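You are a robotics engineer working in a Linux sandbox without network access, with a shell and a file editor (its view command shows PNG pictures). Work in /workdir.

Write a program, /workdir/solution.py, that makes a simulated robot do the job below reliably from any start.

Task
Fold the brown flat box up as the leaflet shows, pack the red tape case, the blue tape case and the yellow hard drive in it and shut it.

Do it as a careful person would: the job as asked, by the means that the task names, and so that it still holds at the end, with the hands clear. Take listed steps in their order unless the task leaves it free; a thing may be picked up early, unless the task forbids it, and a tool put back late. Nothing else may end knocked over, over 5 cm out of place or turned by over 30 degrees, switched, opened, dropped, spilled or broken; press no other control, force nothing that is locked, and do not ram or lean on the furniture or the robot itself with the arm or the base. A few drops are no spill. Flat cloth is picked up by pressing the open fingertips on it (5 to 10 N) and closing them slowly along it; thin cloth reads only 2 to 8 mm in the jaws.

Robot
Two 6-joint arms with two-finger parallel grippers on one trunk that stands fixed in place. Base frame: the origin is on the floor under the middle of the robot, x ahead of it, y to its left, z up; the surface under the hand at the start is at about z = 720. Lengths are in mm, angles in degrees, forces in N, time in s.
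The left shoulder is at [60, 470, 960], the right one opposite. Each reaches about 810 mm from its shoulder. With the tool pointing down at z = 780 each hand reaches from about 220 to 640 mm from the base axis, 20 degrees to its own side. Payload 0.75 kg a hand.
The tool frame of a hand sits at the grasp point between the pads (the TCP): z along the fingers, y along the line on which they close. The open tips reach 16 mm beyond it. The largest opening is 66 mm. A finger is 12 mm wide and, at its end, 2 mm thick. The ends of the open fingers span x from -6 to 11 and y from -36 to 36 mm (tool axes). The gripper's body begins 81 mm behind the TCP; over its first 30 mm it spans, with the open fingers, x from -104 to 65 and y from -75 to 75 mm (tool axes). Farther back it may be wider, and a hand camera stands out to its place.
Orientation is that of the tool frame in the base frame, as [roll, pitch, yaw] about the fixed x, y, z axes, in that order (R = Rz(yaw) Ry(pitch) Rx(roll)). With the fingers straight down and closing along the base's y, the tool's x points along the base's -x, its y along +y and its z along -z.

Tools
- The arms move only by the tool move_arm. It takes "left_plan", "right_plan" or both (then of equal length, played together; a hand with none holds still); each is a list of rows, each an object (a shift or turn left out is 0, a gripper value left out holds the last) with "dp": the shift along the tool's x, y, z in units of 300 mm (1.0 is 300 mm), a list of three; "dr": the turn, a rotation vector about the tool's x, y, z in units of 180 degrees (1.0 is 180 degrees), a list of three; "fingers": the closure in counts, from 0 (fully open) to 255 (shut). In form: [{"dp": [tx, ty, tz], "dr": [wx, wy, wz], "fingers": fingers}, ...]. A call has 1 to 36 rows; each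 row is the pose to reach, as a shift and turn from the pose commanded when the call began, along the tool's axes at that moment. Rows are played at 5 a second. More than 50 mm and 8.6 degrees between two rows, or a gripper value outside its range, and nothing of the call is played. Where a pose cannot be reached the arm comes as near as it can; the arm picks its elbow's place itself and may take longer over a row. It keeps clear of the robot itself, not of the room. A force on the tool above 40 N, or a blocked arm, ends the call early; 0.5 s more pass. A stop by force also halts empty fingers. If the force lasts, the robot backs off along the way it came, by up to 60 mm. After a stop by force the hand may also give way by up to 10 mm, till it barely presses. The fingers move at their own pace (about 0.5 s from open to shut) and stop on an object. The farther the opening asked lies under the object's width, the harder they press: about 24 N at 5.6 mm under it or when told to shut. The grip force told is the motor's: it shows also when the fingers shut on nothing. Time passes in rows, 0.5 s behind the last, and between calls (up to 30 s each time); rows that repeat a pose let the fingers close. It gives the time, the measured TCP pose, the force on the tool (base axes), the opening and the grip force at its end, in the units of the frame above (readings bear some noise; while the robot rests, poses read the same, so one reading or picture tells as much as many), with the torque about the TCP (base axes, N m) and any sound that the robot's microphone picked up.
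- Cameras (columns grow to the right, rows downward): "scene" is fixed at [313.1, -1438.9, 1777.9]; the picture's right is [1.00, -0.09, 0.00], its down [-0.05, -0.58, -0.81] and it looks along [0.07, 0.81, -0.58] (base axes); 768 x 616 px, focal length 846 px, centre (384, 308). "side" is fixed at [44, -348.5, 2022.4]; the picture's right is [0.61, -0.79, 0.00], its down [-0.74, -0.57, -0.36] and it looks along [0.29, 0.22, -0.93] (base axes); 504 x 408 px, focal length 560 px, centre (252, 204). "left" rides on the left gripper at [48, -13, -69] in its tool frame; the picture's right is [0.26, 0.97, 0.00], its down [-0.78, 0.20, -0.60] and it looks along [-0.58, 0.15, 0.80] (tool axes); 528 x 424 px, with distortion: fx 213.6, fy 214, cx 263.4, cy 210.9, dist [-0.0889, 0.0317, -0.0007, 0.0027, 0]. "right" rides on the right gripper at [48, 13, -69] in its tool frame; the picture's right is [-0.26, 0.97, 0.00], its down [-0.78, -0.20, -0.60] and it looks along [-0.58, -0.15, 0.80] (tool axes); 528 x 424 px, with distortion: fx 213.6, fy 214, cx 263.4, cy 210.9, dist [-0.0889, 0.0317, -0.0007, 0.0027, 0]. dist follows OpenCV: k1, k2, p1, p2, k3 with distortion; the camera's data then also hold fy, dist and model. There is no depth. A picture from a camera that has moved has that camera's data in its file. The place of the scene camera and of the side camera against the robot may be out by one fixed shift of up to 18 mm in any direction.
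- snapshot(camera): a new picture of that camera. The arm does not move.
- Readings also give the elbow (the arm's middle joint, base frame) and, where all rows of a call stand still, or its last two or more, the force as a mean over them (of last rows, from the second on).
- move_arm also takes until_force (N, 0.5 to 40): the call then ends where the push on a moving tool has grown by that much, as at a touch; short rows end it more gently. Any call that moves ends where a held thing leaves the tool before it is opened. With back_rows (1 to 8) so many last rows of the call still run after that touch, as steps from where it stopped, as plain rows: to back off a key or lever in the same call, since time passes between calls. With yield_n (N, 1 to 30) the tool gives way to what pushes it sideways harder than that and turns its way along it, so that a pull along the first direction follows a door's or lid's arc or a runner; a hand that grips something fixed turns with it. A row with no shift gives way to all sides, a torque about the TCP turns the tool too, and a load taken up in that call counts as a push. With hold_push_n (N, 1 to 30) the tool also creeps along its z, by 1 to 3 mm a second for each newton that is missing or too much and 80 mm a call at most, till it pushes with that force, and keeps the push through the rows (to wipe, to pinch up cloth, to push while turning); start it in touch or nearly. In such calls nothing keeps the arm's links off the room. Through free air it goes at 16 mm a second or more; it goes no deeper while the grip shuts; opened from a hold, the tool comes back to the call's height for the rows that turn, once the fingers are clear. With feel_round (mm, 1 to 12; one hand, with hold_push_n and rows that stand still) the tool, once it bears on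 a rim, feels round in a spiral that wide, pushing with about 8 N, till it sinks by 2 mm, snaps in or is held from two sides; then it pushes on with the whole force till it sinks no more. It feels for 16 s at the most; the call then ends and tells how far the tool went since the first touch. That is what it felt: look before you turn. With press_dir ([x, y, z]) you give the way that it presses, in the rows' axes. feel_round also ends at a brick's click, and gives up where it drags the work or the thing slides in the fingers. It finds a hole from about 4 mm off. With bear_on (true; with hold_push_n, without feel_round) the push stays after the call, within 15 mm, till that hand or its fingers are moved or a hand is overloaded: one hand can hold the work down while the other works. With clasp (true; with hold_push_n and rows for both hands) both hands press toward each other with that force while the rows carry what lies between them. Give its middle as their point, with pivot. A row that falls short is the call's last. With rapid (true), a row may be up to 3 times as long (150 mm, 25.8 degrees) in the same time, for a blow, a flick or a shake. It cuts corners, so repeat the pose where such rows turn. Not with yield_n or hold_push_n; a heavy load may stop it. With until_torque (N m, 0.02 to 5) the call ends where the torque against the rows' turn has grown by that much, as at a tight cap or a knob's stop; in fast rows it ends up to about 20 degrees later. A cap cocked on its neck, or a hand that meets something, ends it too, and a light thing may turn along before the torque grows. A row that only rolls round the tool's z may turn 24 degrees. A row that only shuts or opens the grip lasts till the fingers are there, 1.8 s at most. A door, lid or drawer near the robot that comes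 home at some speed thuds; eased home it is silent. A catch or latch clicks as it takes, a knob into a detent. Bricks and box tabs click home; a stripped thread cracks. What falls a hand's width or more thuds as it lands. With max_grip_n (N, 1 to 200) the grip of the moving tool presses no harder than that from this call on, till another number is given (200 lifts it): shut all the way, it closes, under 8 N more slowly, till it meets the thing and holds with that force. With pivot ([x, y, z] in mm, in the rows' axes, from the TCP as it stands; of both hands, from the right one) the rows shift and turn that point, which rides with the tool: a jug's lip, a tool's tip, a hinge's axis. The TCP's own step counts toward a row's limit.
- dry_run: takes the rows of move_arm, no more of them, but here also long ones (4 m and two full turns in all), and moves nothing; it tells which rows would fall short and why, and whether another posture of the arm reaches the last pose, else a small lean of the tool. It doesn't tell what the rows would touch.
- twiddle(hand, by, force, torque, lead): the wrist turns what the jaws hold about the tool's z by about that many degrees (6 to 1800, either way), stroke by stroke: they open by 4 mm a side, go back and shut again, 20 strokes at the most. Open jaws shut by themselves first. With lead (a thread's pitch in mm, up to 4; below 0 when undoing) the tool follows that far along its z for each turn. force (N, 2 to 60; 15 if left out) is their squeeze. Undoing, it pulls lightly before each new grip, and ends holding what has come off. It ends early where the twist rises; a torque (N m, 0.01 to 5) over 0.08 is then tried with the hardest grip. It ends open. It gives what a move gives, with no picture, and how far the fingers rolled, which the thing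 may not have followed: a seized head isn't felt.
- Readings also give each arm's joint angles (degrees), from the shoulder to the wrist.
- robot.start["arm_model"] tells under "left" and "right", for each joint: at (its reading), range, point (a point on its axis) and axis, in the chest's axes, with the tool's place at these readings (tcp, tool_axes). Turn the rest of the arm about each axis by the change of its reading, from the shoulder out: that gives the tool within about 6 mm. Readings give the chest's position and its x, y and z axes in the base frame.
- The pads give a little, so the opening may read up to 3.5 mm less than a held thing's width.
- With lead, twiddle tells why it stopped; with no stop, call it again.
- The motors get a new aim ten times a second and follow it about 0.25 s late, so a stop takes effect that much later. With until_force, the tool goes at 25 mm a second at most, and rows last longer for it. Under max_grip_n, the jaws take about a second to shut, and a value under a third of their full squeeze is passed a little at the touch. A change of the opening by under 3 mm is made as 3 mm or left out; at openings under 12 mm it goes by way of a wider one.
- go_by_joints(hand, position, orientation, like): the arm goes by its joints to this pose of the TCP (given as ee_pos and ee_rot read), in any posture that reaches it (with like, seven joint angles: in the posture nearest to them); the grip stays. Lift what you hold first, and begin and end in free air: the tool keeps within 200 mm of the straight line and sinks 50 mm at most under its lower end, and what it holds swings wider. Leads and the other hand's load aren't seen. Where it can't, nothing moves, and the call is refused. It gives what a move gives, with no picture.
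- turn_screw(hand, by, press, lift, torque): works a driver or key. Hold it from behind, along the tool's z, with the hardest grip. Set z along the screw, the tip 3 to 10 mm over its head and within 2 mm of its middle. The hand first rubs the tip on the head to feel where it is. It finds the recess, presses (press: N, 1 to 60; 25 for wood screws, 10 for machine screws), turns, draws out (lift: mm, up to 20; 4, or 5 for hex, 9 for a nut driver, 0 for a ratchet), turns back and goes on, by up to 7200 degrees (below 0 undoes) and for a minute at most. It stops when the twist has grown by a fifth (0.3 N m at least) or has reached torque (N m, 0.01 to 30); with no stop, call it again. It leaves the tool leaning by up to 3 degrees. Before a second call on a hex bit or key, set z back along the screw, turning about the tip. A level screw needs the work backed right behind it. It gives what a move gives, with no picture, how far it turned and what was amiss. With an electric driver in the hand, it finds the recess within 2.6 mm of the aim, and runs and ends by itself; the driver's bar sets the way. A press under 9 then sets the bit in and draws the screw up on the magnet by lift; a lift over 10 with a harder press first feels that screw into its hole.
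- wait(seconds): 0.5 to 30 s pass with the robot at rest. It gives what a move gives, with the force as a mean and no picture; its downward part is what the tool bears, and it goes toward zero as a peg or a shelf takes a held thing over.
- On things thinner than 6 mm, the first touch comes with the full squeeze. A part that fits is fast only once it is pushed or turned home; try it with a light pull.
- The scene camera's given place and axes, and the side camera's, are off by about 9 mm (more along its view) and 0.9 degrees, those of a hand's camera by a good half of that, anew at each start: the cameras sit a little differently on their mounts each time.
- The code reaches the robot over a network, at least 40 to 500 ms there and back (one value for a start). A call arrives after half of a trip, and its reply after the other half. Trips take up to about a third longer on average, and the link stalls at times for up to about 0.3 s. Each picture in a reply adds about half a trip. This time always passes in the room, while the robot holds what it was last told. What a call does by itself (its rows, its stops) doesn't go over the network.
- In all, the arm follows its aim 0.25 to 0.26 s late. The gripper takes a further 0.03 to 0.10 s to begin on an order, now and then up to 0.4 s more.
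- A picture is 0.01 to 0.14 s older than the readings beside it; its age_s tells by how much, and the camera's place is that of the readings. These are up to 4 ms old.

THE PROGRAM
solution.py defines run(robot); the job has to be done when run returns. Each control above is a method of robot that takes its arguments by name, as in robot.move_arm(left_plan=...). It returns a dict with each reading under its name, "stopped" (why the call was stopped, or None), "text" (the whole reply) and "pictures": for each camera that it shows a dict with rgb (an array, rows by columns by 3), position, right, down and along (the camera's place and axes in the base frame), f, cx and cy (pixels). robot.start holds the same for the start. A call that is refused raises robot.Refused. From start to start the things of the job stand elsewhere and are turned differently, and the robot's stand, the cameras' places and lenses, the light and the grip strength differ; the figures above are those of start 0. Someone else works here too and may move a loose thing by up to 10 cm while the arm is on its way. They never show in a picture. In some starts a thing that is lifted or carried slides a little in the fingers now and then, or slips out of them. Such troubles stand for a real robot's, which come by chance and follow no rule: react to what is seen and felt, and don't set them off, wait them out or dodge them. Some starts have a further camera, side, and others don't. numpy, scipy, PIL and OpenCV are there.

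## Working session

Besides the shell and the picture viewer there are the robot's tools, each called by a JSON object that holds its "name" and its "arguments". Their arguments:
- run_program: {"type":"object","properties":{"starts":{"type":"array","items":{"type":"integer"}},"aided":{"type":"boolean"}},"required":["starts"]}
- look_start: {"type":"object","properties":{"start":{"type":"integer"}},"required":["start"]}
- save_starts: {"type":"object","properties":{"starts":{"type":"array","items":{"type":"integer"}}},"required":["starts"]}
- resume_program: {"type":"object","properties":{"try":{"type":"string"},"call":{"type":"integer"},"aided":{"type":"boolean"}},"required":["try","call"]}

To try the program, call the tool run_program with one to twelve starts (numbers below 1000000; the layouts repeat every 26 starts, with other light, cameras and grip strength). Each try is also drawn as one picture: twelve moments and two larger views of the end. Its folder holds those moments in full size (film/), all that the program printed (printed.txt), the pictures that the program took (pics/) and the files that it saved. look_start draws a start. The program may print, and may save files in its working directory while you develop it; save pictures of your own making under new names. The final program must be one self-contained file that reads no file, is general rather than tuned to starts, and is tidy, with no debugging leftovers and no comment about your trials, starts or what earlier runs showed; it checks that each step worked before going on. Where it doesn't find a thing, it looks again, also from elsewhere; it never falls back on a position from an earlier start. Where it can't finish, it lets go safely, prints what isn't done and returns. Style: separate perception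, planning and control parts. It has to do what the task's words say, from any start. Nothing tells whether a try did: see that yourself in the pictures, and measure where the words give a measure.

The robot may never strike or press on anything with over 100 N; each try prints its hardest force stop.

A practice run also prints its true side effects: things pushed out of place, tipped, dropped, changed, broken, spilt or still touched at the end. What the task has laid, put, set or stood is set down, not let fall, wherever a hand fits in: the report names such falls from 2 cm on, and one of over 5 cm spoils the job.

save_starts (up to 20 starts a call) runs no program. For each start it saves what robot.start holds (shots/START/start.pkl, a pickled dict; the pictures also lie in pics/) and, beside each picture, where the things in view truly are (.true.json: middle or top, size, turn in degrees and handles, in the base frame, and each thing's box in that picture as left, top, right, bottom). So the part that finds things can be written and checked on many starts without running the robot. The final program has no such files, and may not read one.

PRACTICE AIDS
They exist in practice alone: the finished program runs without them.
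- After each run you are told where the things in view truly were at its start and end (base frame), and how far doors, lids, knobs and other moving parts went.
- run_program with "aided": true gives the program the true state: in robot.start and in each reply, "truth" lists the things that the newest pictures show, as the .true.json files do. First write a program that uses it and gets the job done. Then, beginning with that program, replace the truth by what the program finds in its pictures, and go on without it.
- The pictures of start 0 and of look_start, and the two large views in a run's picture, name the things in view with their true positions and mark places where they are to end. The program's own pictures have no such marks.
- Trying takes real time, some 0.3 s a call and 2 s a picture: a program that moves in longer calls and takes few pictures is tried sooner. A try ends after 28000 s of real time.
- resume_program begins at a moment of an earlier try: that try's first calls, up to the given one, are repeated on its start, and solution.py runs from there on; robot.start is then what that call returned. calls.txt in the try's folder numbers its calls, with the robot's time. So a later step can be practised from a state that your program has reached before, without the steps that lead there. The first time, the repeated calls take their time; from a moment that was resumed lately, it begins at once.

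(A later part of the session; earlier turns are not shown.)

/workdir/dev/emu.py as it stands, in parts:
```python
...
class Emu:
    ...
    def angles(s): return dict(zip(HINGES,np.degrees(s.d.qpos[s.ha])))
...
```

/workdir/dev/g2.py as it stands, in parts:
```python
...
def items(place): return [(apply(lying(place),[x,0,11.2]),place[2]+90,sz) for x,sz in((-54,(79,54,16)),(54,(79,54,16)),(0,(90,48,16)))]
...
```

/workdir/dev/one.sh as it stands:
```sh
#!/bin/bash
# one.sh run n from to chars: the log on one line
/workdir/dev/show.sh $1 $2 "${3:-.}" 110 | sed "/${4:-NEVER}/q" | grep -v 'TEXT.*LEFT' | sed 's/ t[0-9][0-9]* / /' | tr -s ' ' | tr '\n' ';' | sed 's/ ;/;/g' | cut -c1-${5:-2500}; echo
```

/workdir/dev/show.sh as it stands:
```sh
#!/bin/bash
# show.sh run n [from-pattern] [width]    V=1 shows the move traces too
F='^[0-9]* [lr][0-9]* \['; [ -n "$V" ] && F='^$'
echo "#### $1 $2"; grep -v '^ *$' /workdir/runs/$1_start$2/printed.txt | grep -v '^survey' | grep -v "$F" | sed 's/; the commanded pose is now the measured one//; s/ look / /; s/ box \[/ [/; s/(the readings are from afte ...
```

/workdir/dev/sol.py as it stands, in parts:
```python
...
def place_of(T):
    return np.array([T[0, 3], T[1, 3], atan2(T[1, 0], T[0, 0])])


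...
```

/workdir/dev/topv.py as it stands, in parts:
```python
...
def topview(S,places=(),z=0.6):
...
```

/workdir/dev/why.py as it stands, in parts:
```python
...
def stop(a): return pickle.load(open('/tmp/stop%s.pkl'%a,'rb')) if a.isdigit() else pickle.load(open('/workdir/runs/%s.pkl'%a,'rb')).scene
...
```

View /workdir/runs/073_start55/film.png

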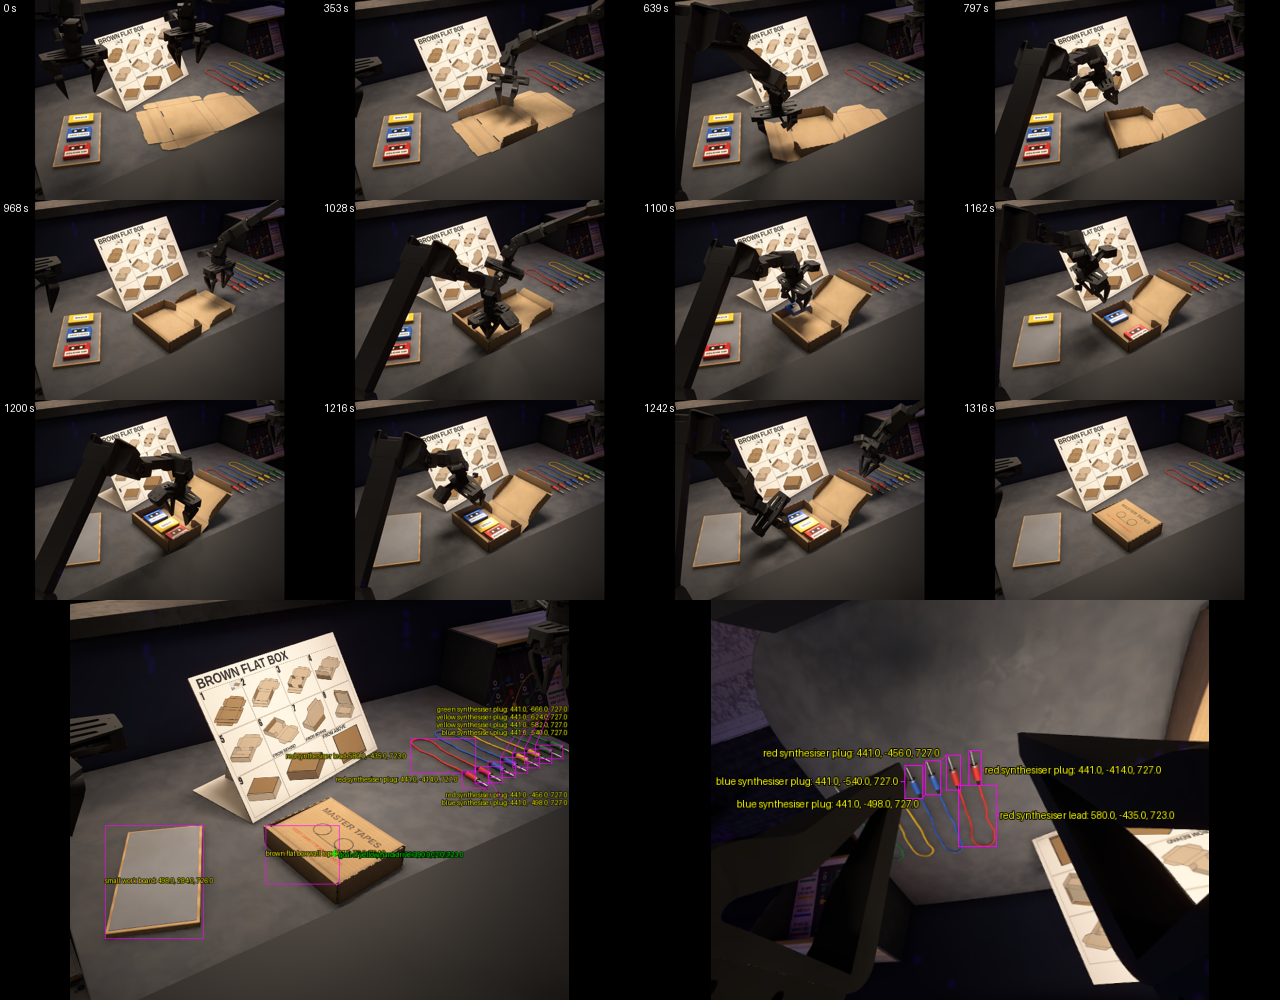

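```bash
cd /workdir; for s in 58 67 55; do dev/one.sh 073 $s '== s0' NEVER 2600; done; ls runs/073_start55/film
```

```text
#### 073 58;== s0 at call 36 t 56.3;55 *rs=19;TEXT 63 (right hand): FORCE 40 N;letting a flap go: (right hand): FORCE 40 N;71 *rs=43;87 *rs=91 rbe=-43;106 *ls=18;122 *ls=40 [ 440. -171. 172.];139 *ls=99(94);== s1 at call 139 t 223.2;161 *rbe=76;175 ls=91(86) *lbe=77;196 *rfe=71;214;235 *rfe=88;253;273 *lfe=71 DOUBT;280 *lfe=71;302 *lfe=88;== s2 at call 303 t 448.8;325 *to=10;344 *to=21;357 *to=29;373 *to=36(42);386 *to=47;404 *to=64(72);421;441 *fr=29 *to=58;lock the front wall: the inner wall stands across the jaws;468 *fr=42 *to=71;473 check True E moved 1;TEXT 494 heard: click, click;TEXT 496 left hand out of reach, approached as far as the arm can: row 1 (row 1: the arm can't take that pose;502 *fr=89 *to=179 E;== s3 at call 502 t 707.1;520;TEXT 531 (right hand): FORCE 45 N;letting a flap go: (right hand): FORCE 45 N;539 *rw=18;557 *rw=91;576 *lw=18;594 *lw=97(93);610 *tu=21;626 *tu=55;== s4 at call 626 t 891.3;642;648 check True E moved 1;667 *rbe=92 E;674 check True E moved 0;681 check True E moved 1;689 *lbe=84 E;== s5 at call 689 t 975.5;694 check True E moved 1;705 *ba=26 *li=1 E;== s6 at call 706 t 1003.0;711 item blu [-108 -253 12 42];722 check True E moved 1;733 check True E moved 6;733 item blu [-47 5 3 90];749;754 item red [-142 -180 12 43];777 check True E moved 2;777 item red [50 4 3 90];782 check True E moved 0;796 check True E moved 1;796 item blu [-58 3 3 89];800 check True E moved 0;800 item red [59 2 3 90];805 item yel [ -28 -305 12 43];816 check True E moved 0;829 check True E moved 1;829 item yel [ 1 7 3 90];834 check True E moved 0;834 item red [ 63 4 3 -89];839 check True E moved 0;839 item red [ 63 4 3 -89];849 check True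 E moved 1;849 item red [ 57 5 3 -89];853 check True E moved 1;853 item blu [-60 4 3 89];== s7 at call 853 t 1148.3;858 check True E moved 1;866 check True E moved 0;889 *ba=87 *li=96 *tu=61(84);== s8 at call 889 t 1225.5;FINISHED B335,-92,-171;

#### 073 67;== s0 at call 36 t 58.3;TEXT 49 (right hand): FORCE 43 N;letting a flap go: (right hand): FORCE 43 N;57 *rs=17;72 *rs=35;87;TEXT 98 (right hand): FORCE 43 N;letting a flap go: (right hand): FORCE 43 N;106 *rs=90;125 *ls=19;141;157 *ls=40 [ 404. -193. -175.];174 *ls=83 lfe=-9 lbe=-11;193 *ls=97(92);== s1 at call 193 t 282.7;216 *rbe=74 ls=88;229 *lbe=74;246;265 *rfe=71;279 *rfe=85;299 *lfe=69;313 *lfe=91;== s2 at call 314 t 448.5;334 *to=10;352 *to=24;369 *to=34;385 *to=41(46);402 *to=65(71);418;438 *fr=28 *to=55(60);TEXT 457 heard: click, click;463 *fr=89 *to=179;== s3 at call 463 t 639.1;481;TEXT 492 (right hand): FORCE 42 N;letting a flap go: (right hand): FORCE 42 N;500 *rw=17;518 *rw=92;534 *lw=16;552 *lw=92;568 *tu=4;587 *tu=22;600 *tu=52;== s4 at call 600 t 845.2;617;639 *rbe=89;661 *lbe=83;679;700 *lbe=90;== s5 at call 700 t 967.5;715 *ba=26 *li=0;== s6 at call 716 t 990.7;721 item blu [ -87 -232 12 -10];744 item blu [-47 4 3 -90];748 item red [ -67 -148 13 -9];771 item red [ 48 -1 3 -90];789 item blu [-57 3 3 90];793 item red [58 0 3 90];798 item yel [ -92 -316 12 -9];822 item yel [ 0 4 3 -90];827 item red [ 67 1 3 -88];832 item red [ 67 2 3 -88];842 item red [ 56 2 3 -88];846 item blu [-64 4 3 88];850 item blu [-63 5 3 88];861 item blu [-57 3 3 88];== s7 at call 861 t 1126.0;900 *ba=87 *li=96 *tu=88;== s8 at call 900 t 1205.7;FINISHED;

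#### 073 55;== s0 at call 40 t 76.0;58 *rs=13;74 *rs=33 [402. -89. 164.];89 *rs=90;109 *ls=19;124 *ls=41 [389. -84. 164.];141 *ls=92(86) lfe=-6 lbe=-5(-9);== s1 at call 141 t 243.8;157;179 *rbe=73 lbe=-9;191 ls=84(79) *lbe=70;212 *rfe=77 [374. -66. 176.];226 *rfe=96(90);237 *lfe=65;258 *lfe=89;== s2 at call 259 t 448.7;277;295 *to=4;311 *to=6;329 *to=8;347 *to=17;360 *to=27 rfe=79;377;393 *to=32;408 *to=40(46);426 *to=71 rfe=87;447 *fr=28 *to=66;TEXT 472 heard: click, click;477 *fr=89 *to=180;== s3 at call 477 t 785.3;496;515 *rw=18;530 *rw=94;547 *lw=19;565 *lw=101(96);581 *tu=20;594 *tu=55;== s4 at call 594 t 982.7;616 *rbe=85;639 *lbe=85(91);== s5 at call 639 t 1039.3;661 *ba=34 *li=-1 lbe=93;== s6 at call 662 t 1079.6;667 item blu [-142 -267 12 61];687 item blu [-48 -1 3 89];691 item red [ -67 -308 12 61];711 item red [ 51 1 3 -90];730 item blu [-59 0 3 88];734 item red [ 58 2 3 -89];738 item yel [-215 -227 12 61];759 item yel [ 1 1 3 -90];763 item red [ 63 3 3 -88];767 item red [ 64 1 3 -89];777 item red [ 56 5 3 -88];781 item blu [-61 0 3 89];785 item blu [-61 0 3 88];797 item blu [-55 -2 3 89];== s7 at call 797 t 1229.3;830 *ba=88 *li=95 *tu=64(84);== s8 at call 830 t 1307.9;FINISHED;

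00_0s.png
01_353s.png
02_639s.png
03_797s.png
04_968s.png
05_1028s.png
06_1100s.png
07_1162s.png
08_1200s.png
09_1216s.png
10_1242s.png
11_1316s.png
```

```bash
cd /workdir; cat dev/topv.py | head -30; cat dev/why.py | head -30; V=1 dev/show.sh 073 67 '^4[4-9] ' 130 | head -12;  V=1 dev/show.sh 073 58 '^52[6-9] ' 130 | head -12
```

```text
"""top view of a scene"""
from why import *
def topview(S,places=(),z=0.6):
    C=S.bystanders['clutter'];px=lambda P:np.stack([(450-P[...,1])*z,(900-P[...,0])*z],-1).astype(np.int32)
    im=np.full((int(800*z),int(1150*z),3),255,'u1');v,u=np.indices(im.shape[:2]);P=np.dstack([900-v/z,450-u/z,np.full(u.shape,722.)])
    im[C.distance(P)==0]=(150,150,255);im[np.abs(P[...,0]-TABLE_EDGE)<1]=0
    for k,b in S.obstacles().items():
        if k!='clutter': cv2.polylines(im,[cv2.convexHull(px(b.corners))],True,(0,120,0))
    for p,col in [(place_of(S.box),(200,100,0))]+[(p,(255,0,0)) for p in places]:
        for b in replace(S,box=lying(p)).panel_blocks(PANELS): cv2.polylines(im,[cv2.convexHull(px(b.corners))],True,col)
    return im
"""why a step finds no plan"""
from pv import *
def parts(ch,S,item=None):
    w=ch.joints;sh=ch.shape;P=np.vstack(sh);rad=LINK_RADIUS*(np.arange(len(P))>=len(sh.fingers)+len(sh.palm));ends=np.minimum(w-JOINT_RANGE[:,0],JOINT_RANGE[:,1]-w).min(0)
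    d={'end%d'%ends.argmin():2*(ends.min()-4.5),'elbow':w[:,2].min()-30,'wrist':np.abs(w[:,4]).min()-11,'stand':(STAND.distance(P)-rad).min()-15,'table':4*(sh.palm[:,2].min()-TABLE-3.5)}
    for k,b in S.obstacles().items():
        if k!=item: d[k[:4]]=(b.distance(P)-rad)[len(sh.fingers) if item and k in('clutter','board') else 0:].min()-6
    if ch.plan.avoid: d['panels']=3*(min(b.distance(sh.hand).min() for b in S.panel_blocks(ch.plan.avoid))-6)
    return '%s c%.1f '%(ch.plan.side[0],ch.plan.cost)+' '.join('%s %.0f'%kv for kv in d.items() if kv[1]<8)
def explain(step,S):
    p=Chooser(step,S).pick(S,-40)
    if not p: return 'none'
    return 'room %.0f work %s | hold %s'%(p.room,parts(p.work,S,step.item),parts(p.hold,S) if p.hold else '')
def survey_places(step,S,turning=True,every=7,top=5):
    W=list(ways_for_box(S,turning));C=Chooser(step,S);out=[];P=np.array([w[-1] for w,c in W]).reshape(-1,3)
    print('reachable',len(W),P.min(0,initial=999).round(),P.max(0,initial=-999).round(),'here',place_of(S.box).round(),explain(step,S))
    for w,c in W[::max(every,len(W)//150)]:
        p=C.pick(replace(S,box=lying(w[-1])),-12)
        if p: out.append((p.room,c,w[-1]))
    print(' feasible',sum(r>0.5 for r,*_ in out),'of',len(W[::max(every,len(W)//150)]))
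    for r,c,p in sorted(out,key=lambda o:-o[0])[:top]: print('  ',p.round(),'cost %.1f'%c,explain(step,replace(S,box=lying(p))))
def stop(a): return pickle.load(open('/tmp/stop%s.pkl'%a,'rb')) if a.isdigit() else pickle.load(open('/workdir/runs/%s.pkl'%a,'rb')).scene
def carry(S,name,x): goal=lying([x,PACKED_Y,90],CARD);return Step(lambda there:list(carry_plans(there,name,goal)),item=name)
#### 073 67
44 r1 [94 0 11][150 1 8] F[0 0 1] g56/0 
45 r4 [151 1 0][95 2 3] F[-2 0 14] g56/0 
46 r1 [144 1 0][95 2 3] F[0 1 15] g49/9 B460,-174,-170 
47 r4 [144 1 3][95 2 3] F[6 3 20] g49/9 rs=4
48 r9 [131 1 31][94 2 3] F[11 5 26] g46/2 rs=47
TEXT 49 (right hand): FORCE 43 N 
49 r7 [135 1 37][96 2 5] F[1 -1 -1] g51/0 rs=18
letting a flap go: (right hand): FORCE 43 N 
52 r7 [153 2 34][95 2 4] F[-4 -1 9] g65/0 
57 t97 *rs=17   
62 r4 [148 29 12][82 29 13] F[0 0 3] g66/0 
#### 073 58
526 r4 [136 206 10][89 206 13] F[3 1 2] g48/0 
527 r4 [87 205 5][134 205 2] F[-1 1 16] g47/0 
528 r1 [91 205 5][131 205 2] F[5 0 20] g40/8 
529 r4 [91 205 5][131 205 5] F[9 2 23] g39/9 rw=4
530 r9 [90 205 5][120 205 27] F[9 2 27] g37/6 rw=47
TEXT 531 (right hand): FORCE 45 N 
531 r9 [90 205 5][125 205 32] F[1 -2 13] g45/0 rw=18
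letting a flap go: (right hand): FORCE 45 N 
534 r8 [92 205 5][148 205 36] F[0 -2 12] g64/0 
539 t757 *rw=18   
544 r4 [134 205 13][68 205 15] F[-1 0 1] g66/0 
```

```bash
cd /workdir; grep -h "^TEXT.*force" runs/073_*/printed.txt | cut -c1-110; cd dev; cat > /tmp/v.py <<'EOF'
from topv import *
import topv
S=stop('073_start56/stop');topv.TABLE_EDGE=S.edge
cv2.imwrite('/tmp/top56.png',topview(S)[:, 100:])
print(place_of(S.box),{n:round(v) for n,v in S.angles.items() if abs(v)>3})
EOF
PYTHONPATH=. python3 /tmp/v.py
```

```text
TEXT 63 stopped in row 1 (right hand): the force on the tool passed its limit at 40 N (the readings are from a
TEXT 531 stopped in row 2 (right hand): the force on the tool passed its limit at 45 N (the readings are from 
TEXT 49 stopped in row 2 (right hand): the force on the tool passed its limit at 43 N (the readings are from a
TEXT 98 stopped in row 2 (right hand): the force on the tool passed its limit at 43 N (the readings are from a
TEXT 492 stopped in row 1 (right hand): the force on the tool passed its limit at 42 N (the readings are from Traceback (most recent call last):
  File "/tmp/v.py", line 1, in <module>
    from topv import *
  File "/workdir/dev/topv.py", line 2, in <module>
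    from why import *
  File "/workdir/dev/why.py", line 2, in <module>
    from pv import *
  File "/workdir/dev/pv.py", line 2, in <module>
    from harness import *
  File "/workdir/dev/harness.py", line 3, in <module>
    import sol
  File "/workdir/dev/sol.py", line 15, in <module>
    import cv2
ModuleNotFoundError: No module named 'cv2'
```

View /tmp/top56.png

```text
The path /tmp/top56.png does not exist. Please provide a valid path.
```

```bash
cd /workdir/dev; PYTHONPATH=.:$PYTHONPATH python3 /tmp/v.py
```

```text
[ 420.9 -228.9  158.2] {'right side': 83, 'right front ear': -30, 'right back ear': 73, 'left side': 81, 'left front ear': -22, 'left back ear': 73}
```

View /tmp/top56.png

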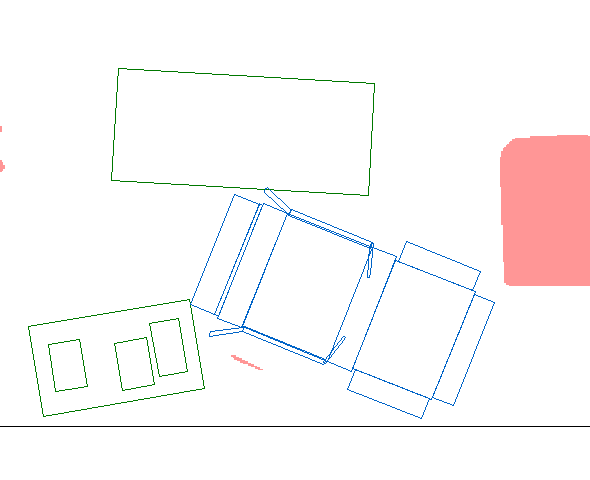

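```bash
cd /workdir; cat src/45_eyes.py
```

```text
# ======================================================================================================
# Perception: calibration, and keeping the scene up to date
# ======================================================================================================

def camera_pose(picture):
    u, _, vt = np.linalg.svd(np.array([picture["right"], picture["down"], picture["along"]], float).T)
    return pose(picture["position"], u @ vt)


class Calibration:
    """The joints' offsets and the cameras' mounts, fitted to pictures of the flat blank together with its place."""

    def __init__(self, start):
        self.mounts = {name: (inv(read_pose(start, name)) if name in SIDES else np.eye(4)) @ camera_pose(picture)
                       for name, picture in start["pictures"].items()}
        self.rows = {key: row for row, key in enumerate([*self.mounts, *(side + " joints" for side in SIDES)])}
        self.spread = np.array([np.repeat([3.5, 0.35] if name in SIDES else [12, 0.7], 3) for name in self.mounts] + [[1.5] * 6] * 2)
        self.errors, self.sightings = np.zeros(self.spread.shape), []

    def offset(self, side):
        return self.errors[self.rows[side + " joints"]]

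    def count(self, camera):
        return sum(name == camera for name, *_ in self.sightings)

    def camera(self, name, joints):
        mount = self.mounts[name] @ shift_of(self.errors[self.rows[name]])
        return tool_pose(name, joints[name] + self.offset(name)) @ mount if name in SIDES else mount

    def add(self, name, joints, seen, information):
        """Takes in a camera's pose in the blank's frame, as fitted to one picture."""
        covariance = np.linalg.inv(information + 1e-6 * np.eye(6)) + np.diag(np.repeat([0.5, 0.1] if name in SIDES else [0.3, 0.02], 3) ** 2)
        self.sightings.append((name, joints, seen, np.linalg.cholesky(np.linalg.inv(covariance)).T))

    def solve(self, box):
        """Gives the pose of the blank, from a guess."""
        def misfits(x):
            self.errors = x[3:].reshape(-1, 6)
            return np.concatenate([(self.errors / self.spread).ravel()] + [
                weight @ numbers_of(inv(lying(x[:3]) @ seen) @ self.camera(name, joints)) for name, joints, seen, weight in self.sightings])

        x = least_squares(misfits, np.concatenate([place_of(box), self.errors.ravel()]), loss="soft_l1", f_scale=2.0).x
        self.errors = x[3:].reshape(-1, 6)
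        return lying(x[:3])


class Shot(NamedTuple):
    """A picture, with the read joint angles and openings of both arms."""
    name: str
    picture: dict
    joints: dict
    gaps: dict


class Eyes:
    """Takes pictures and writes what they show into the scene."""

    def __init__(self, rig, scene, start):
        self.rig, self.scene, self.calibration = rig, scene, Calibration(start)
        self.survey = [self.shot(name, picture) for name, picture in start["pictures"].items()]
        self.fixed = [name for name in start["pictures"] if name not in SIDES]
        self.greys = {name: [] for name in start["pictures"]}
        self.last_angles, self.box_lost = dict(scene.angles), False
        for shot in self.survey:
            self.learn_grey(shot)

    def shot(self, name, picture=None):
        picture, arms = picture or self.rig.picture(name), self.rig.arms
        return Shot(name, picture, {side: arms[side].q for side in SIDES}, {side: arms[side].gap for side in SIDES})

    def view(self, shot):
        grey = np.median(self.greys[shot.name] or [np.zeros(2)], 0)
        view = View(shot.name, shot.picture, self.calibration.camera(shot.name, shot.joints), grey)
        solids = [block.corners for block in (STAND, self.scene.bystanders.get("leaflet", STAND))]
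        for side in SIDES:
            solids += arm_solids(side, shot.joints[side] + self.calibration.offset(side), shot.gaps[side])[:2 if side == shot.name else None]
        view.hide(solids, 9 if shot.name in SIDES else 4)
        return view

    def views_of(self, point):
        """New views from the fixed cameras, and from the hands' cameras that face a point."""
        joints = {side: arm.q for side, arm in self.rig.arms.items()}
        def faces(side):
            local = apply(inv(self.calibration.camera(side, joints)), point)
            return np.linalg.norm(local) < min(1.9 * local[2], 480) and local[1] < 0.5 * local[2]
        return [self.view(self.shot(name)) for name in [*filter(faces, SIDES), *filter(self.calibration.count, self.fixed)]]

    # ---- the first look round

    def begin_survey(self):
        """Forgets the pictures so far, and starts again from new ones."""
        self.survey, self.calibration.sightings = [self.shot(name) for name in self.calibration.mounts], []

    def survey_views(self, hidden=()):
        """The views of the look round, without some panels. They come one at a time, as they fill much memory."""
        for view in map(self.view, self.survey):
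            if hidden:
                view.hide([block.corners for block in self.scene.panel_blocks(hidden)], 4)
            yield view

    def learn_grey(self, shot):
        """Notes the tint that a camera gives the table, which is the least warm of the large things on it."""
        view = self.view(shot)
        pixels = view.project(grid(range(230, 700, 10), range(-500, 350, 10), [TABLE]))
        pixels = pixels[view.sample(view.known * view.lit, pixels) > 0.95].astype(int)
        if len(pixels) > 200:
            tints = view.tint[pixels[:, 1], pixels[:, 0]] + np.median(self.greys[shot.name] or [np.zeros(2)], 0)
            self.greys[shot.name].append(np.median(tints[np.argsort(tints.sum(1))][len(tints) // 20:len(tints) * 2 // 5], 0))

    def find_blank(self):
        """Searches the whole table for the flat blank and for the leaflet. Tells whether the blank is there."""
        views, shape, x = [self.view(shot) for shot in self.survey], BoxShape(), BoxShape.numbers(Scene())
        x[:3] = 450, -100, 180
        self.scene.box = lying(search(shape.probes(x, views, 14), x[:3], (220, 400, 180), (15, 15, 7.5), play=2)[0])
        self.find_leaflet()
        seen = [self.calibrate(shot) for shot in self.survey]
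        self.find_leaflet()
        return any(seen)

    def find_leaflet(self):
        self.scene.bystanders.pop("leaflet", None)
        if leaflet := find_leaflet(self.survey_views, place_of(self.scene.box)):
            self.scene.bystanders["leaflet"] = leaflet

    def sight_blank(self, shot):
        """The pose of a picture's camera in the blank's frame, and the fit that gave it."""
        view, shape = self.view(shot), BoxShape()
        x, _ = find_box(shape, [view], BoxShape.numbers(self.scene), (54, 54, 8) if shot.name in SIDES else (135, 135, 8))
        view.slack = np.repeat([30, 5] if shot.name in SIDES else [20, 1], 3)
        found = fit(shape, [view], x, np.full(len(x), 1e-3), (16, 10, 6, 3, 2))
        return inv(lying(x[:3])) @ found.cameras[0], found

    def calibrate(self, shot):
        """Improves the calibration by a picture of the flat blank. Tells whether the picture showed it."""
        seen, found = self.sight_blank(shot)
        if found.found < max(50, 0.55 * found.sought):
            return False
        self.calibration.add(shot.name, shot.joints, seen, found.information[-6:, -6:])
        self.scene.box = self.calibration.solve(self.scene.box)
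        for side, arm in self.rig.arms.items():
            arm.offset = self.calibration.offset(side)
        self.learn_grey(shot)
        return True

    def calibrate_by(self, *cameras):
        for name in cameras:
            self.survey.append(self.shot(name))
            self.calibrate(self.survey[-1])

    def calibrated(self):
        return all(self.calibration.count(side) >= 4 for side in SIDES)

    def blank_stayed(self):
        """Whether the blank lies in the same place in all pictures from each fixed camera."""
        for name in self.fixed:
            views, x = [self.view(shot) for shot in self.survey if shot.name == name], BoxShape.numbers(self.scene)
            places = [x[:3] for x, score in (find_box(BoxShape(), [view], x, (110, 110, 24)) for view in views) if score > 25]
            if places and np.ptp(places, axis=0).max() > 7:
                return False
        return True

    def map_table(self):
        """Places the leaflet, the items and the other things from all the pictures of the look round."""
        self.survey = [shot for shot in self.survey if self.calibration.count(shot.name)]
        self.find_leaflet()
        colourful = lambda view: sum((colour * view.known).sum() ** 0.5 for colour in view.colours.values())
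        views = heapq.nlargest(5, (view for view in self.survey_views() if view.name in SIDES), key=colourful)
        views += map(self.view, {shot.name: shot for shot in self.survey if shot.name in self.fixed}.values())
        for name in ITEM_SIZES:
            self.place_item(name, views)
        self.scene.edge = find_edge(self.survey_views(PANELS))
        self.scene.bystanders.update(find_bystanders(self.survey_views(PANELS), self.scene.edge, self.scene.items.values()))

    # ---- the box

    def check_box(self, views):
        """Measures the box's place. Tells whether the views show it folded as it was."""
        found = locate_box(views, BoxShape.numbers(self.scene), NAMES)
        if found:
            self.scene.move_box(lying(found.x[:3]))
        return bool(found)

    def study_box(self, views, touched, wide=False):
        """Measures the box's place and its creases. Tells whether the views leave no doubt about those touched."""
        scene, x = self.scene, BoxShape.numbers(self.scene)
        scene.worked |= {name for name in CREASES for other in touched
                         if other in (name, PANELS[name].parent) or name == PANELS[other].parent}
        if wide:
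            x, _ = find_box(BoxShape(), views, x, (216, 216, 100))
        steady = [name for name in NAMES if name not in carried_by(*touched)]
        found = locate_box(views, x, steady) or locate_box(views, x, NAMES) or wide and locate_box(views, x, BODY)
        self.box_lost = not found
        if not found:
            return False
        guesses = [np.array([*found.x[:3], *angles.values()]) for angles in self.likely_angles(touched)]
        loose = (scene.worked - scene.fast).union(touched)
        x, lead = read_creases(seen_by(views, found), guesses, touched, loose)
        found = fit(BoxShape(), views, x, np.array([3, 3, 1] + [6 if name in loose else 0.1 for name in CREASES]), (4, 2, 2))
        scene.move_box(lying(found.x[:3]))
        scene.angles.update(zip(CREASES, found.x[3:]))
        self.last_angles = dict(scene.angles)
        return lead > 3

    def likely_angles(self, touched):
        """How the creases may rest after some were worked on: as expected, as before, or in between."""
        expected = self.scene.angles
        if touched == FRONT:
            return [expected] + [{**expected, **dict(zip(FRONT, rest))} for rest in FRONT_RESTS]
        return [{name: angle + (self.last_angles[name] - angle) * share for name, angle in expected.items()}
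                for share in ((0, 0.5, 1) if len(touched) > 1 else (0,))]

    # ---- the items

    def place_item(self, name, views):
        """Finds an item near where it was, or else anywhere on the table. Tells whether the views show it."""
        if name in self.scene.packed:
            self.check_box(views)
        scene, shape = self.scene, ItemShape(name, BoxShape.poses(BoxShape.numbers(self.scene)))
        last = [place_of(scene.items[name])] if name in scene.items else []
        for middle, spans in [(place[:2], (40, 40)) for place in last] + [((470, -40), (280, 500))]:
            found = shape.find(views, last, middle, spans)
            support = CARD if scene.within_box(found.x) else BOARD * (found.x[3] > TABLE + 4)
            found = shape.levelled(views, found, TABLE + support)
            if shape.shown(views, found):
                turned = any(abs(wrap(found.x[2] - place[2])) > 90 for place in last)
                scene.set_item(name, shape.poses(found.x)[0] @ pose(R=rz(180 * turned)))
                return True
        return False
```

```bash
cd /workdir; sed -n '/^def find_leaflet/,$p' src/42_shapes.py; cat dev/t23.py | head -20; cd dev;  cat > /tmp/v.py <<'EOF'
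from topv import *
import topv
ims=[]
for n in (53,55,56,58,59,60,62,63,64,67):
    S=stop('073_start%d/s0'%n);topv.TABLE_EDGE=S.edge;ims.append(topview(S,z=0.36)[20:260,:400])
cv2.imwrite('/tmp/top56.png',np.vstack([np.hstack(ims[i:i+3]+[ims[0]*0]*(3-len(ims[i:i+3]))) for i in range(0,10,3)]))
EOF
PYTHONPATH=.:$PYTHONPATH python3 /tmp/v.py
```

```text
def find_leaflet(make_views, near):
    """The block of the bright leaflet that stands on the table; None if no view shows it."""
    def probes(margin):
        for view in make_views():
            bright = view.light * (1 - 0.5 * view.card) / 255 - 0.3
            yield from plate_probes(view, rectangle(*LEAFLET), LEAFLET_LAY, margin, bright, -np.maximum(bright, 0))

    place, _ = search(probes(25), [near[0] + 150, near[1], -90], (260, 400, 100), (20, 20, 10))
    place, _ = search(probes(10), place, (24, 24, 10), (6, 6, 2))
    place, total = search(probes(4), place, (6, 6, 2), (2, 2, 0.7))
    half = np.array([LEAFLET[0] / 2 + 4, LEAFLET[1] / 2 + 4, 20])
    return Block(lying(place) @ LEAFLET_LAY @ pose([0, 0, 3 - half[2]]), half) if total > 4 else None


def find_edge(views):
    """The x of the table's near edge: the last straight step in colour that the views agree on."""
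    xs, ys, steps = np.arange(180.0, 300, 3), np.arange(-540, 260, 8), []
    for view in views:
        pixels = view.project(grid(xs, ys, [TABLE]).reshape(len(xs), len(ys), 3))
        shades = np.log([view.sample(channel, pixels) + 8 for channel in view.channels])
        shades[:, view.sample(view.known, pixels) < 0.99] = np.nan
        steps.append(np.abs(shades[:, 4:] - shades[:, :-4]).max(0))
    rows = [row[np.isfinite(row)] for row in np.hstack(steps)]
    return max([Scene.edge] + [x - 6 for x, row in zip(xs[2:], rows) if len(row) > 25 and np.median(row) > 0.16])


def find_bystanders(views, edge, items):
    """Whatever lies on the grey table, as the views show it in the main: the board under the items, and the rest."""
    xs, ys = np.arange(edge + 10, 820, Clutter.PITCH), np.arange(-760, 560, Clutter.PITCH)
    cells, votes, voters = grid(xs, ys, [TABLE + 6]).reshape(len(xs), len(ys), 3), 0.0, 1e-9
    for view in views:
        marked = np.maximum(ramp(np.linalg.norm(view.tint, axis=2), 0.17, 0.27) * view.lit, view.white)
        pixels, local = view.project(cells), apply(inv(view.camera), cells)
        sharpness = np.minimum(view.focal * (view.camera[2, 3] - TABLE) / (local ** 2).sum(2), 0.6)
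        weight = view.sample(view.known, pixels) * sharpness ** 2
        votes, voters = votes + weight * cv2.dilate(view.sample(marked, pixels), np.ones((3, 3))), voters + weight
    taken = cv2.morphologyEx((votes > 0.45 * np.maximum(voters, 0.03)).astype("u1"), cv2.MORPH_CLOSE, np.ones((5, 5)))
    filled, found = np.zeros_like(taken), {}
    for outline in map(cv2.convexHull, cv2.findContours(taken, cv2.RETR_EXTERNAL, cv2.CHAIN_APPROX_SIMPLE)[0]):
        corners = cells[outline[:, 0, 1], outline[:, 0, 0], :2]
        middle, size, yaw = cv2.minAreaRect(corners.astype("f4"))
        if 3e4 < np.prod(size) < 5.5e4 and any(inside(corners, T[:2, 3]) for T in items):
            found["board"] = Block(lying([*middle, yaw], TABLE + BOARD / 2), np.array([*size, BOARD]) / 2)
        elif cv2.contourArea(outline) > 12:
            cv2.fillConvexPoly(filled, outline, 1)
    room = cv2.distanceTransform(1 - filled, cv2.DIST_L2, 5) * Clutter.PITCH
    return {**found, "clutter": Clutter(cells[0, 0, :2], room)}
"""map_table again from the saved surveys"""
from data import *
import resource
def one(run):
    H=pickle.load(open(f'/workdir/runs/{run}/s0.pkl','rb'));E=H.eyes;E.__class__=Eyes;S=E.scene;old=copy.deepcopy(S);S.items.clear();S.bystanders.clear();t=time.process_time();E.map_table();k=H.rig.known
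    d=lambda n:np.round(apart(S.bystanders[n].pose,old.bystanders[n].pose),1) if n in S.bystanders and n in old.bystanders else (n in S.bystanders)
    return '%s cpu %.0f MB %d edge %s leaf %s board %s items %s'%(run,time.process_time()-t,resource.getrusage(0).ru_maxrss/1e3,S.edge-getattr(old,'edge',0),d('leaflet'),d('board'),' '.join(str(np.r_[T[:3,3]+[0,0,8]-k[n]['centre'],wrap(place_of(T)[2]-k[n]['yaw'],180)].round().astype(int)) for n,T in S.items.items()))
for l in mp.Pool(2).map(one,['069_start%d'%n for n in (28,39,40,45,50,51)]+['061_start%d'%n for n in (0,2,9,19)],1): print(l)
```

View /tmp/top56.png

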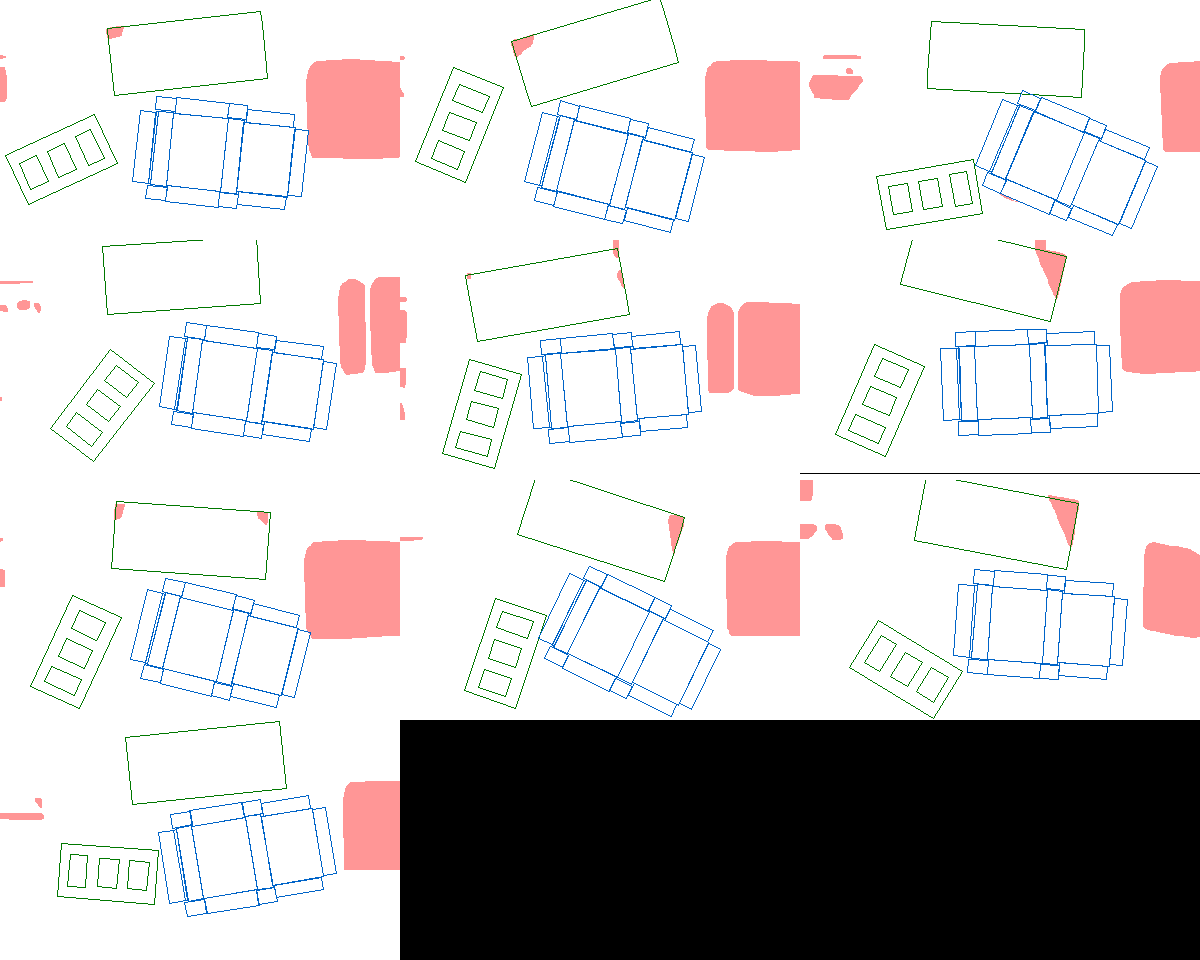

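```bash
cd /workdir; V=1 dev/show.sh 073 58 '^441 ' 125 | head -18; for s in 53 59 60 62 63 64; do echo $s; V=1 dev/show.sh 073 $s . 125 | grep -B7 -m1 'heard' | grep -E ' l[0-9]+ ' | sed 's/ o\[[^]]*\]F\[[^]]*\]//' | head -5; done
```

```text
#### 073 58
441 t630 *fr=29 *to=58   
447 l4 [0 -130 32][0 -76 69] F[5 -1 2] g66/0 o[-3 32 6]F[-1 -4 20] 
448 l1 [-3 -129 35][-2 -75 72] F[0 0 -2] g66/0 o[-3 32 6]F[-1 -3 19] 
449 l11 [-2 -82 24][-2 -40 75] F[-2 -6 4] g66/0 o[-4 32 6]F[0 -1 20] fr=82
450 l1 [-1 -82 20][-2 -41 72] F[7 -11 5] g66/1 o[-4 32 6]F[-1 0 21] B356,-159,141 to=56
451 l4 [-1 -86 14][-2 -50 43] F[-1 -8 0] g46/7 o[-4 32 6]F[-2 2 23] fr=52 to=107 in=5 rfe=98
452 l1 [-2 -83 12][-3 -47 39] F[4 -12 5] g46/8 o[-4 32 6]F[-1 3 23] 
453 l1 [-2 -82 9][-3 -45 37] F[5 -13 5] g46/7 o[-4 32 6]F[-2 2 23] 
454 l1 [-2 -81 8][-3 -45 36] F[3 -13 3] g45/7 o[-4 32 6]F[-2 4 25] 
455 l6 [-2 -80 10][-4 -38 16] F[-1 -9 3] g42/18 o[-4 32 6]F[0 3 25] fr=74 to=96 in=10 rs=91 rfe=154 lfe=104
456 l11 [-3 -83 10][-3 -41 11] F[-6 7 14] g42/32 o[-4 32 6]F[1 -1 19] B354,-158,142 lfe=89
lock the front wall: the inner wall stands across the jaws
457 l3 [-2 -83 11][-3 -41 12] F[7 -1 -7] g42/32 o[-3 32 6]F[1 1 26] rfe=150
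458 l3 [-7 -97 17][-7 -37 18] F[1 -1 -1] g60/0 o[-3 32 6]F[0 1 22] fr=60 to=93 in=3 rfe=90
460 r2 [-4 29 8] F[1 0 -2] g0/26 fr=40 to=71
461 r3 [-12 20 9][1 33 9] F[0 0 -2] g18/0 
468 t663 *fr=42 *to=71   
53
451 l6 [2 -80 21][2 -43 27] F[0 1 3] g37/2 fr=84 to=70 in=62 lfe=95
454 l7 [3 -79 4][3 -54 4] F[-1 7 14] g25/3 fr=88 to=97 lfe=90
455 l1 [3 -80 5][3 -54 5] F[-6 18 -1] g26/5 
456 l1 [3 -80 4][3 -54 4] F[-3 17 -2] g26/5 
457 l1 [3 -80 6][3 -54 6] F[3 8 -6] g26/6 B370,-60,-176 tilt1 
59
449 l6 [3 -79 25][2 -43 31] F[0 2 2] g37/2 fr=88 to=98 in=26 rs=90
452 l7 [4 -79 9][4 -53 9] F[-1 9 7] g26/5 in=59
453 l1 [4 -79 8][4 -54 8] F[-2 16 1] g25/5 
454 l1 [4 -79 8][4 -54 8] F[-2 14 1] g25/4 B409,-69,-173 
455 l1 [4 -79 9][4 -54 9] F[2 4 -1] g25/5 B409,-67,-173 
60
417 l6 [5 -77 27][4 -42 32] F[2 -6 9] g36/1 to=99 in=22 rs=90
418 l7 [6 -76 12][6 -51 13] F[1 4 13] g25/7 in=56
419 l1 [6 -76 12][6 -51 13] F[1 11 10] g25/7 
420 l1 [6 -77 12][6 -51 13] F[-2 13 12] g25/6 
421 l1 [6 -77 12][6 -52 12] F[0 13 11] g26/7 
62
480 l7 [1 -77 10][1 -51 10] F[4 1 18] g26/9 in=56
481 l1 [1 -77 10][1 -51 10] F[5 1 18] g26/10 
482 l1 [1 -77 9][1 -51 9] F[6 2 19] g26/9 
483 l1 [1 -77 10][1 -51 10] F[9 0 16] g26/10 
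484 l7 [1 -77 10][1 -55 11] F[-3 2 -2] g22/30 B340,-30,144 to=95 in=64
63
483 l4 [5 -80 19][5 -46 47] F[1 -4 2] g44/1 to=85 in=16
484 l6 [8 -79 15][8 -41 21] F[4 -3 4] g39/1 fr=88 to=98 in=38
485 l7 [9 -77 6][9 -52 6] F[6 2 18] g26/11 in=58
486 l1 [9 -77 6][9 -52 6] F[9 1 0] g25/8 
487 l1 [9 -77 7][9 -52 7] F[6 4 -5] g25/7 B340,-146,152 
64
476 l7 [5 -77 6][5 -52 6] F[7 0 17] g26/10 in=57
477 l1 [5 -77 6][5 -52 6] F[17 -2 14] g26/10 
478 l1 [5 -77 6][5 -52 6] F[10 1 1] g26/9 
479 l1 [5 -78 6][5 -52 7] F[7 3 -2] g25/8 
480 l7 [5 -77 7][5 -67 8] F[-3 9 -3] g10/27 to=70 in=107
```

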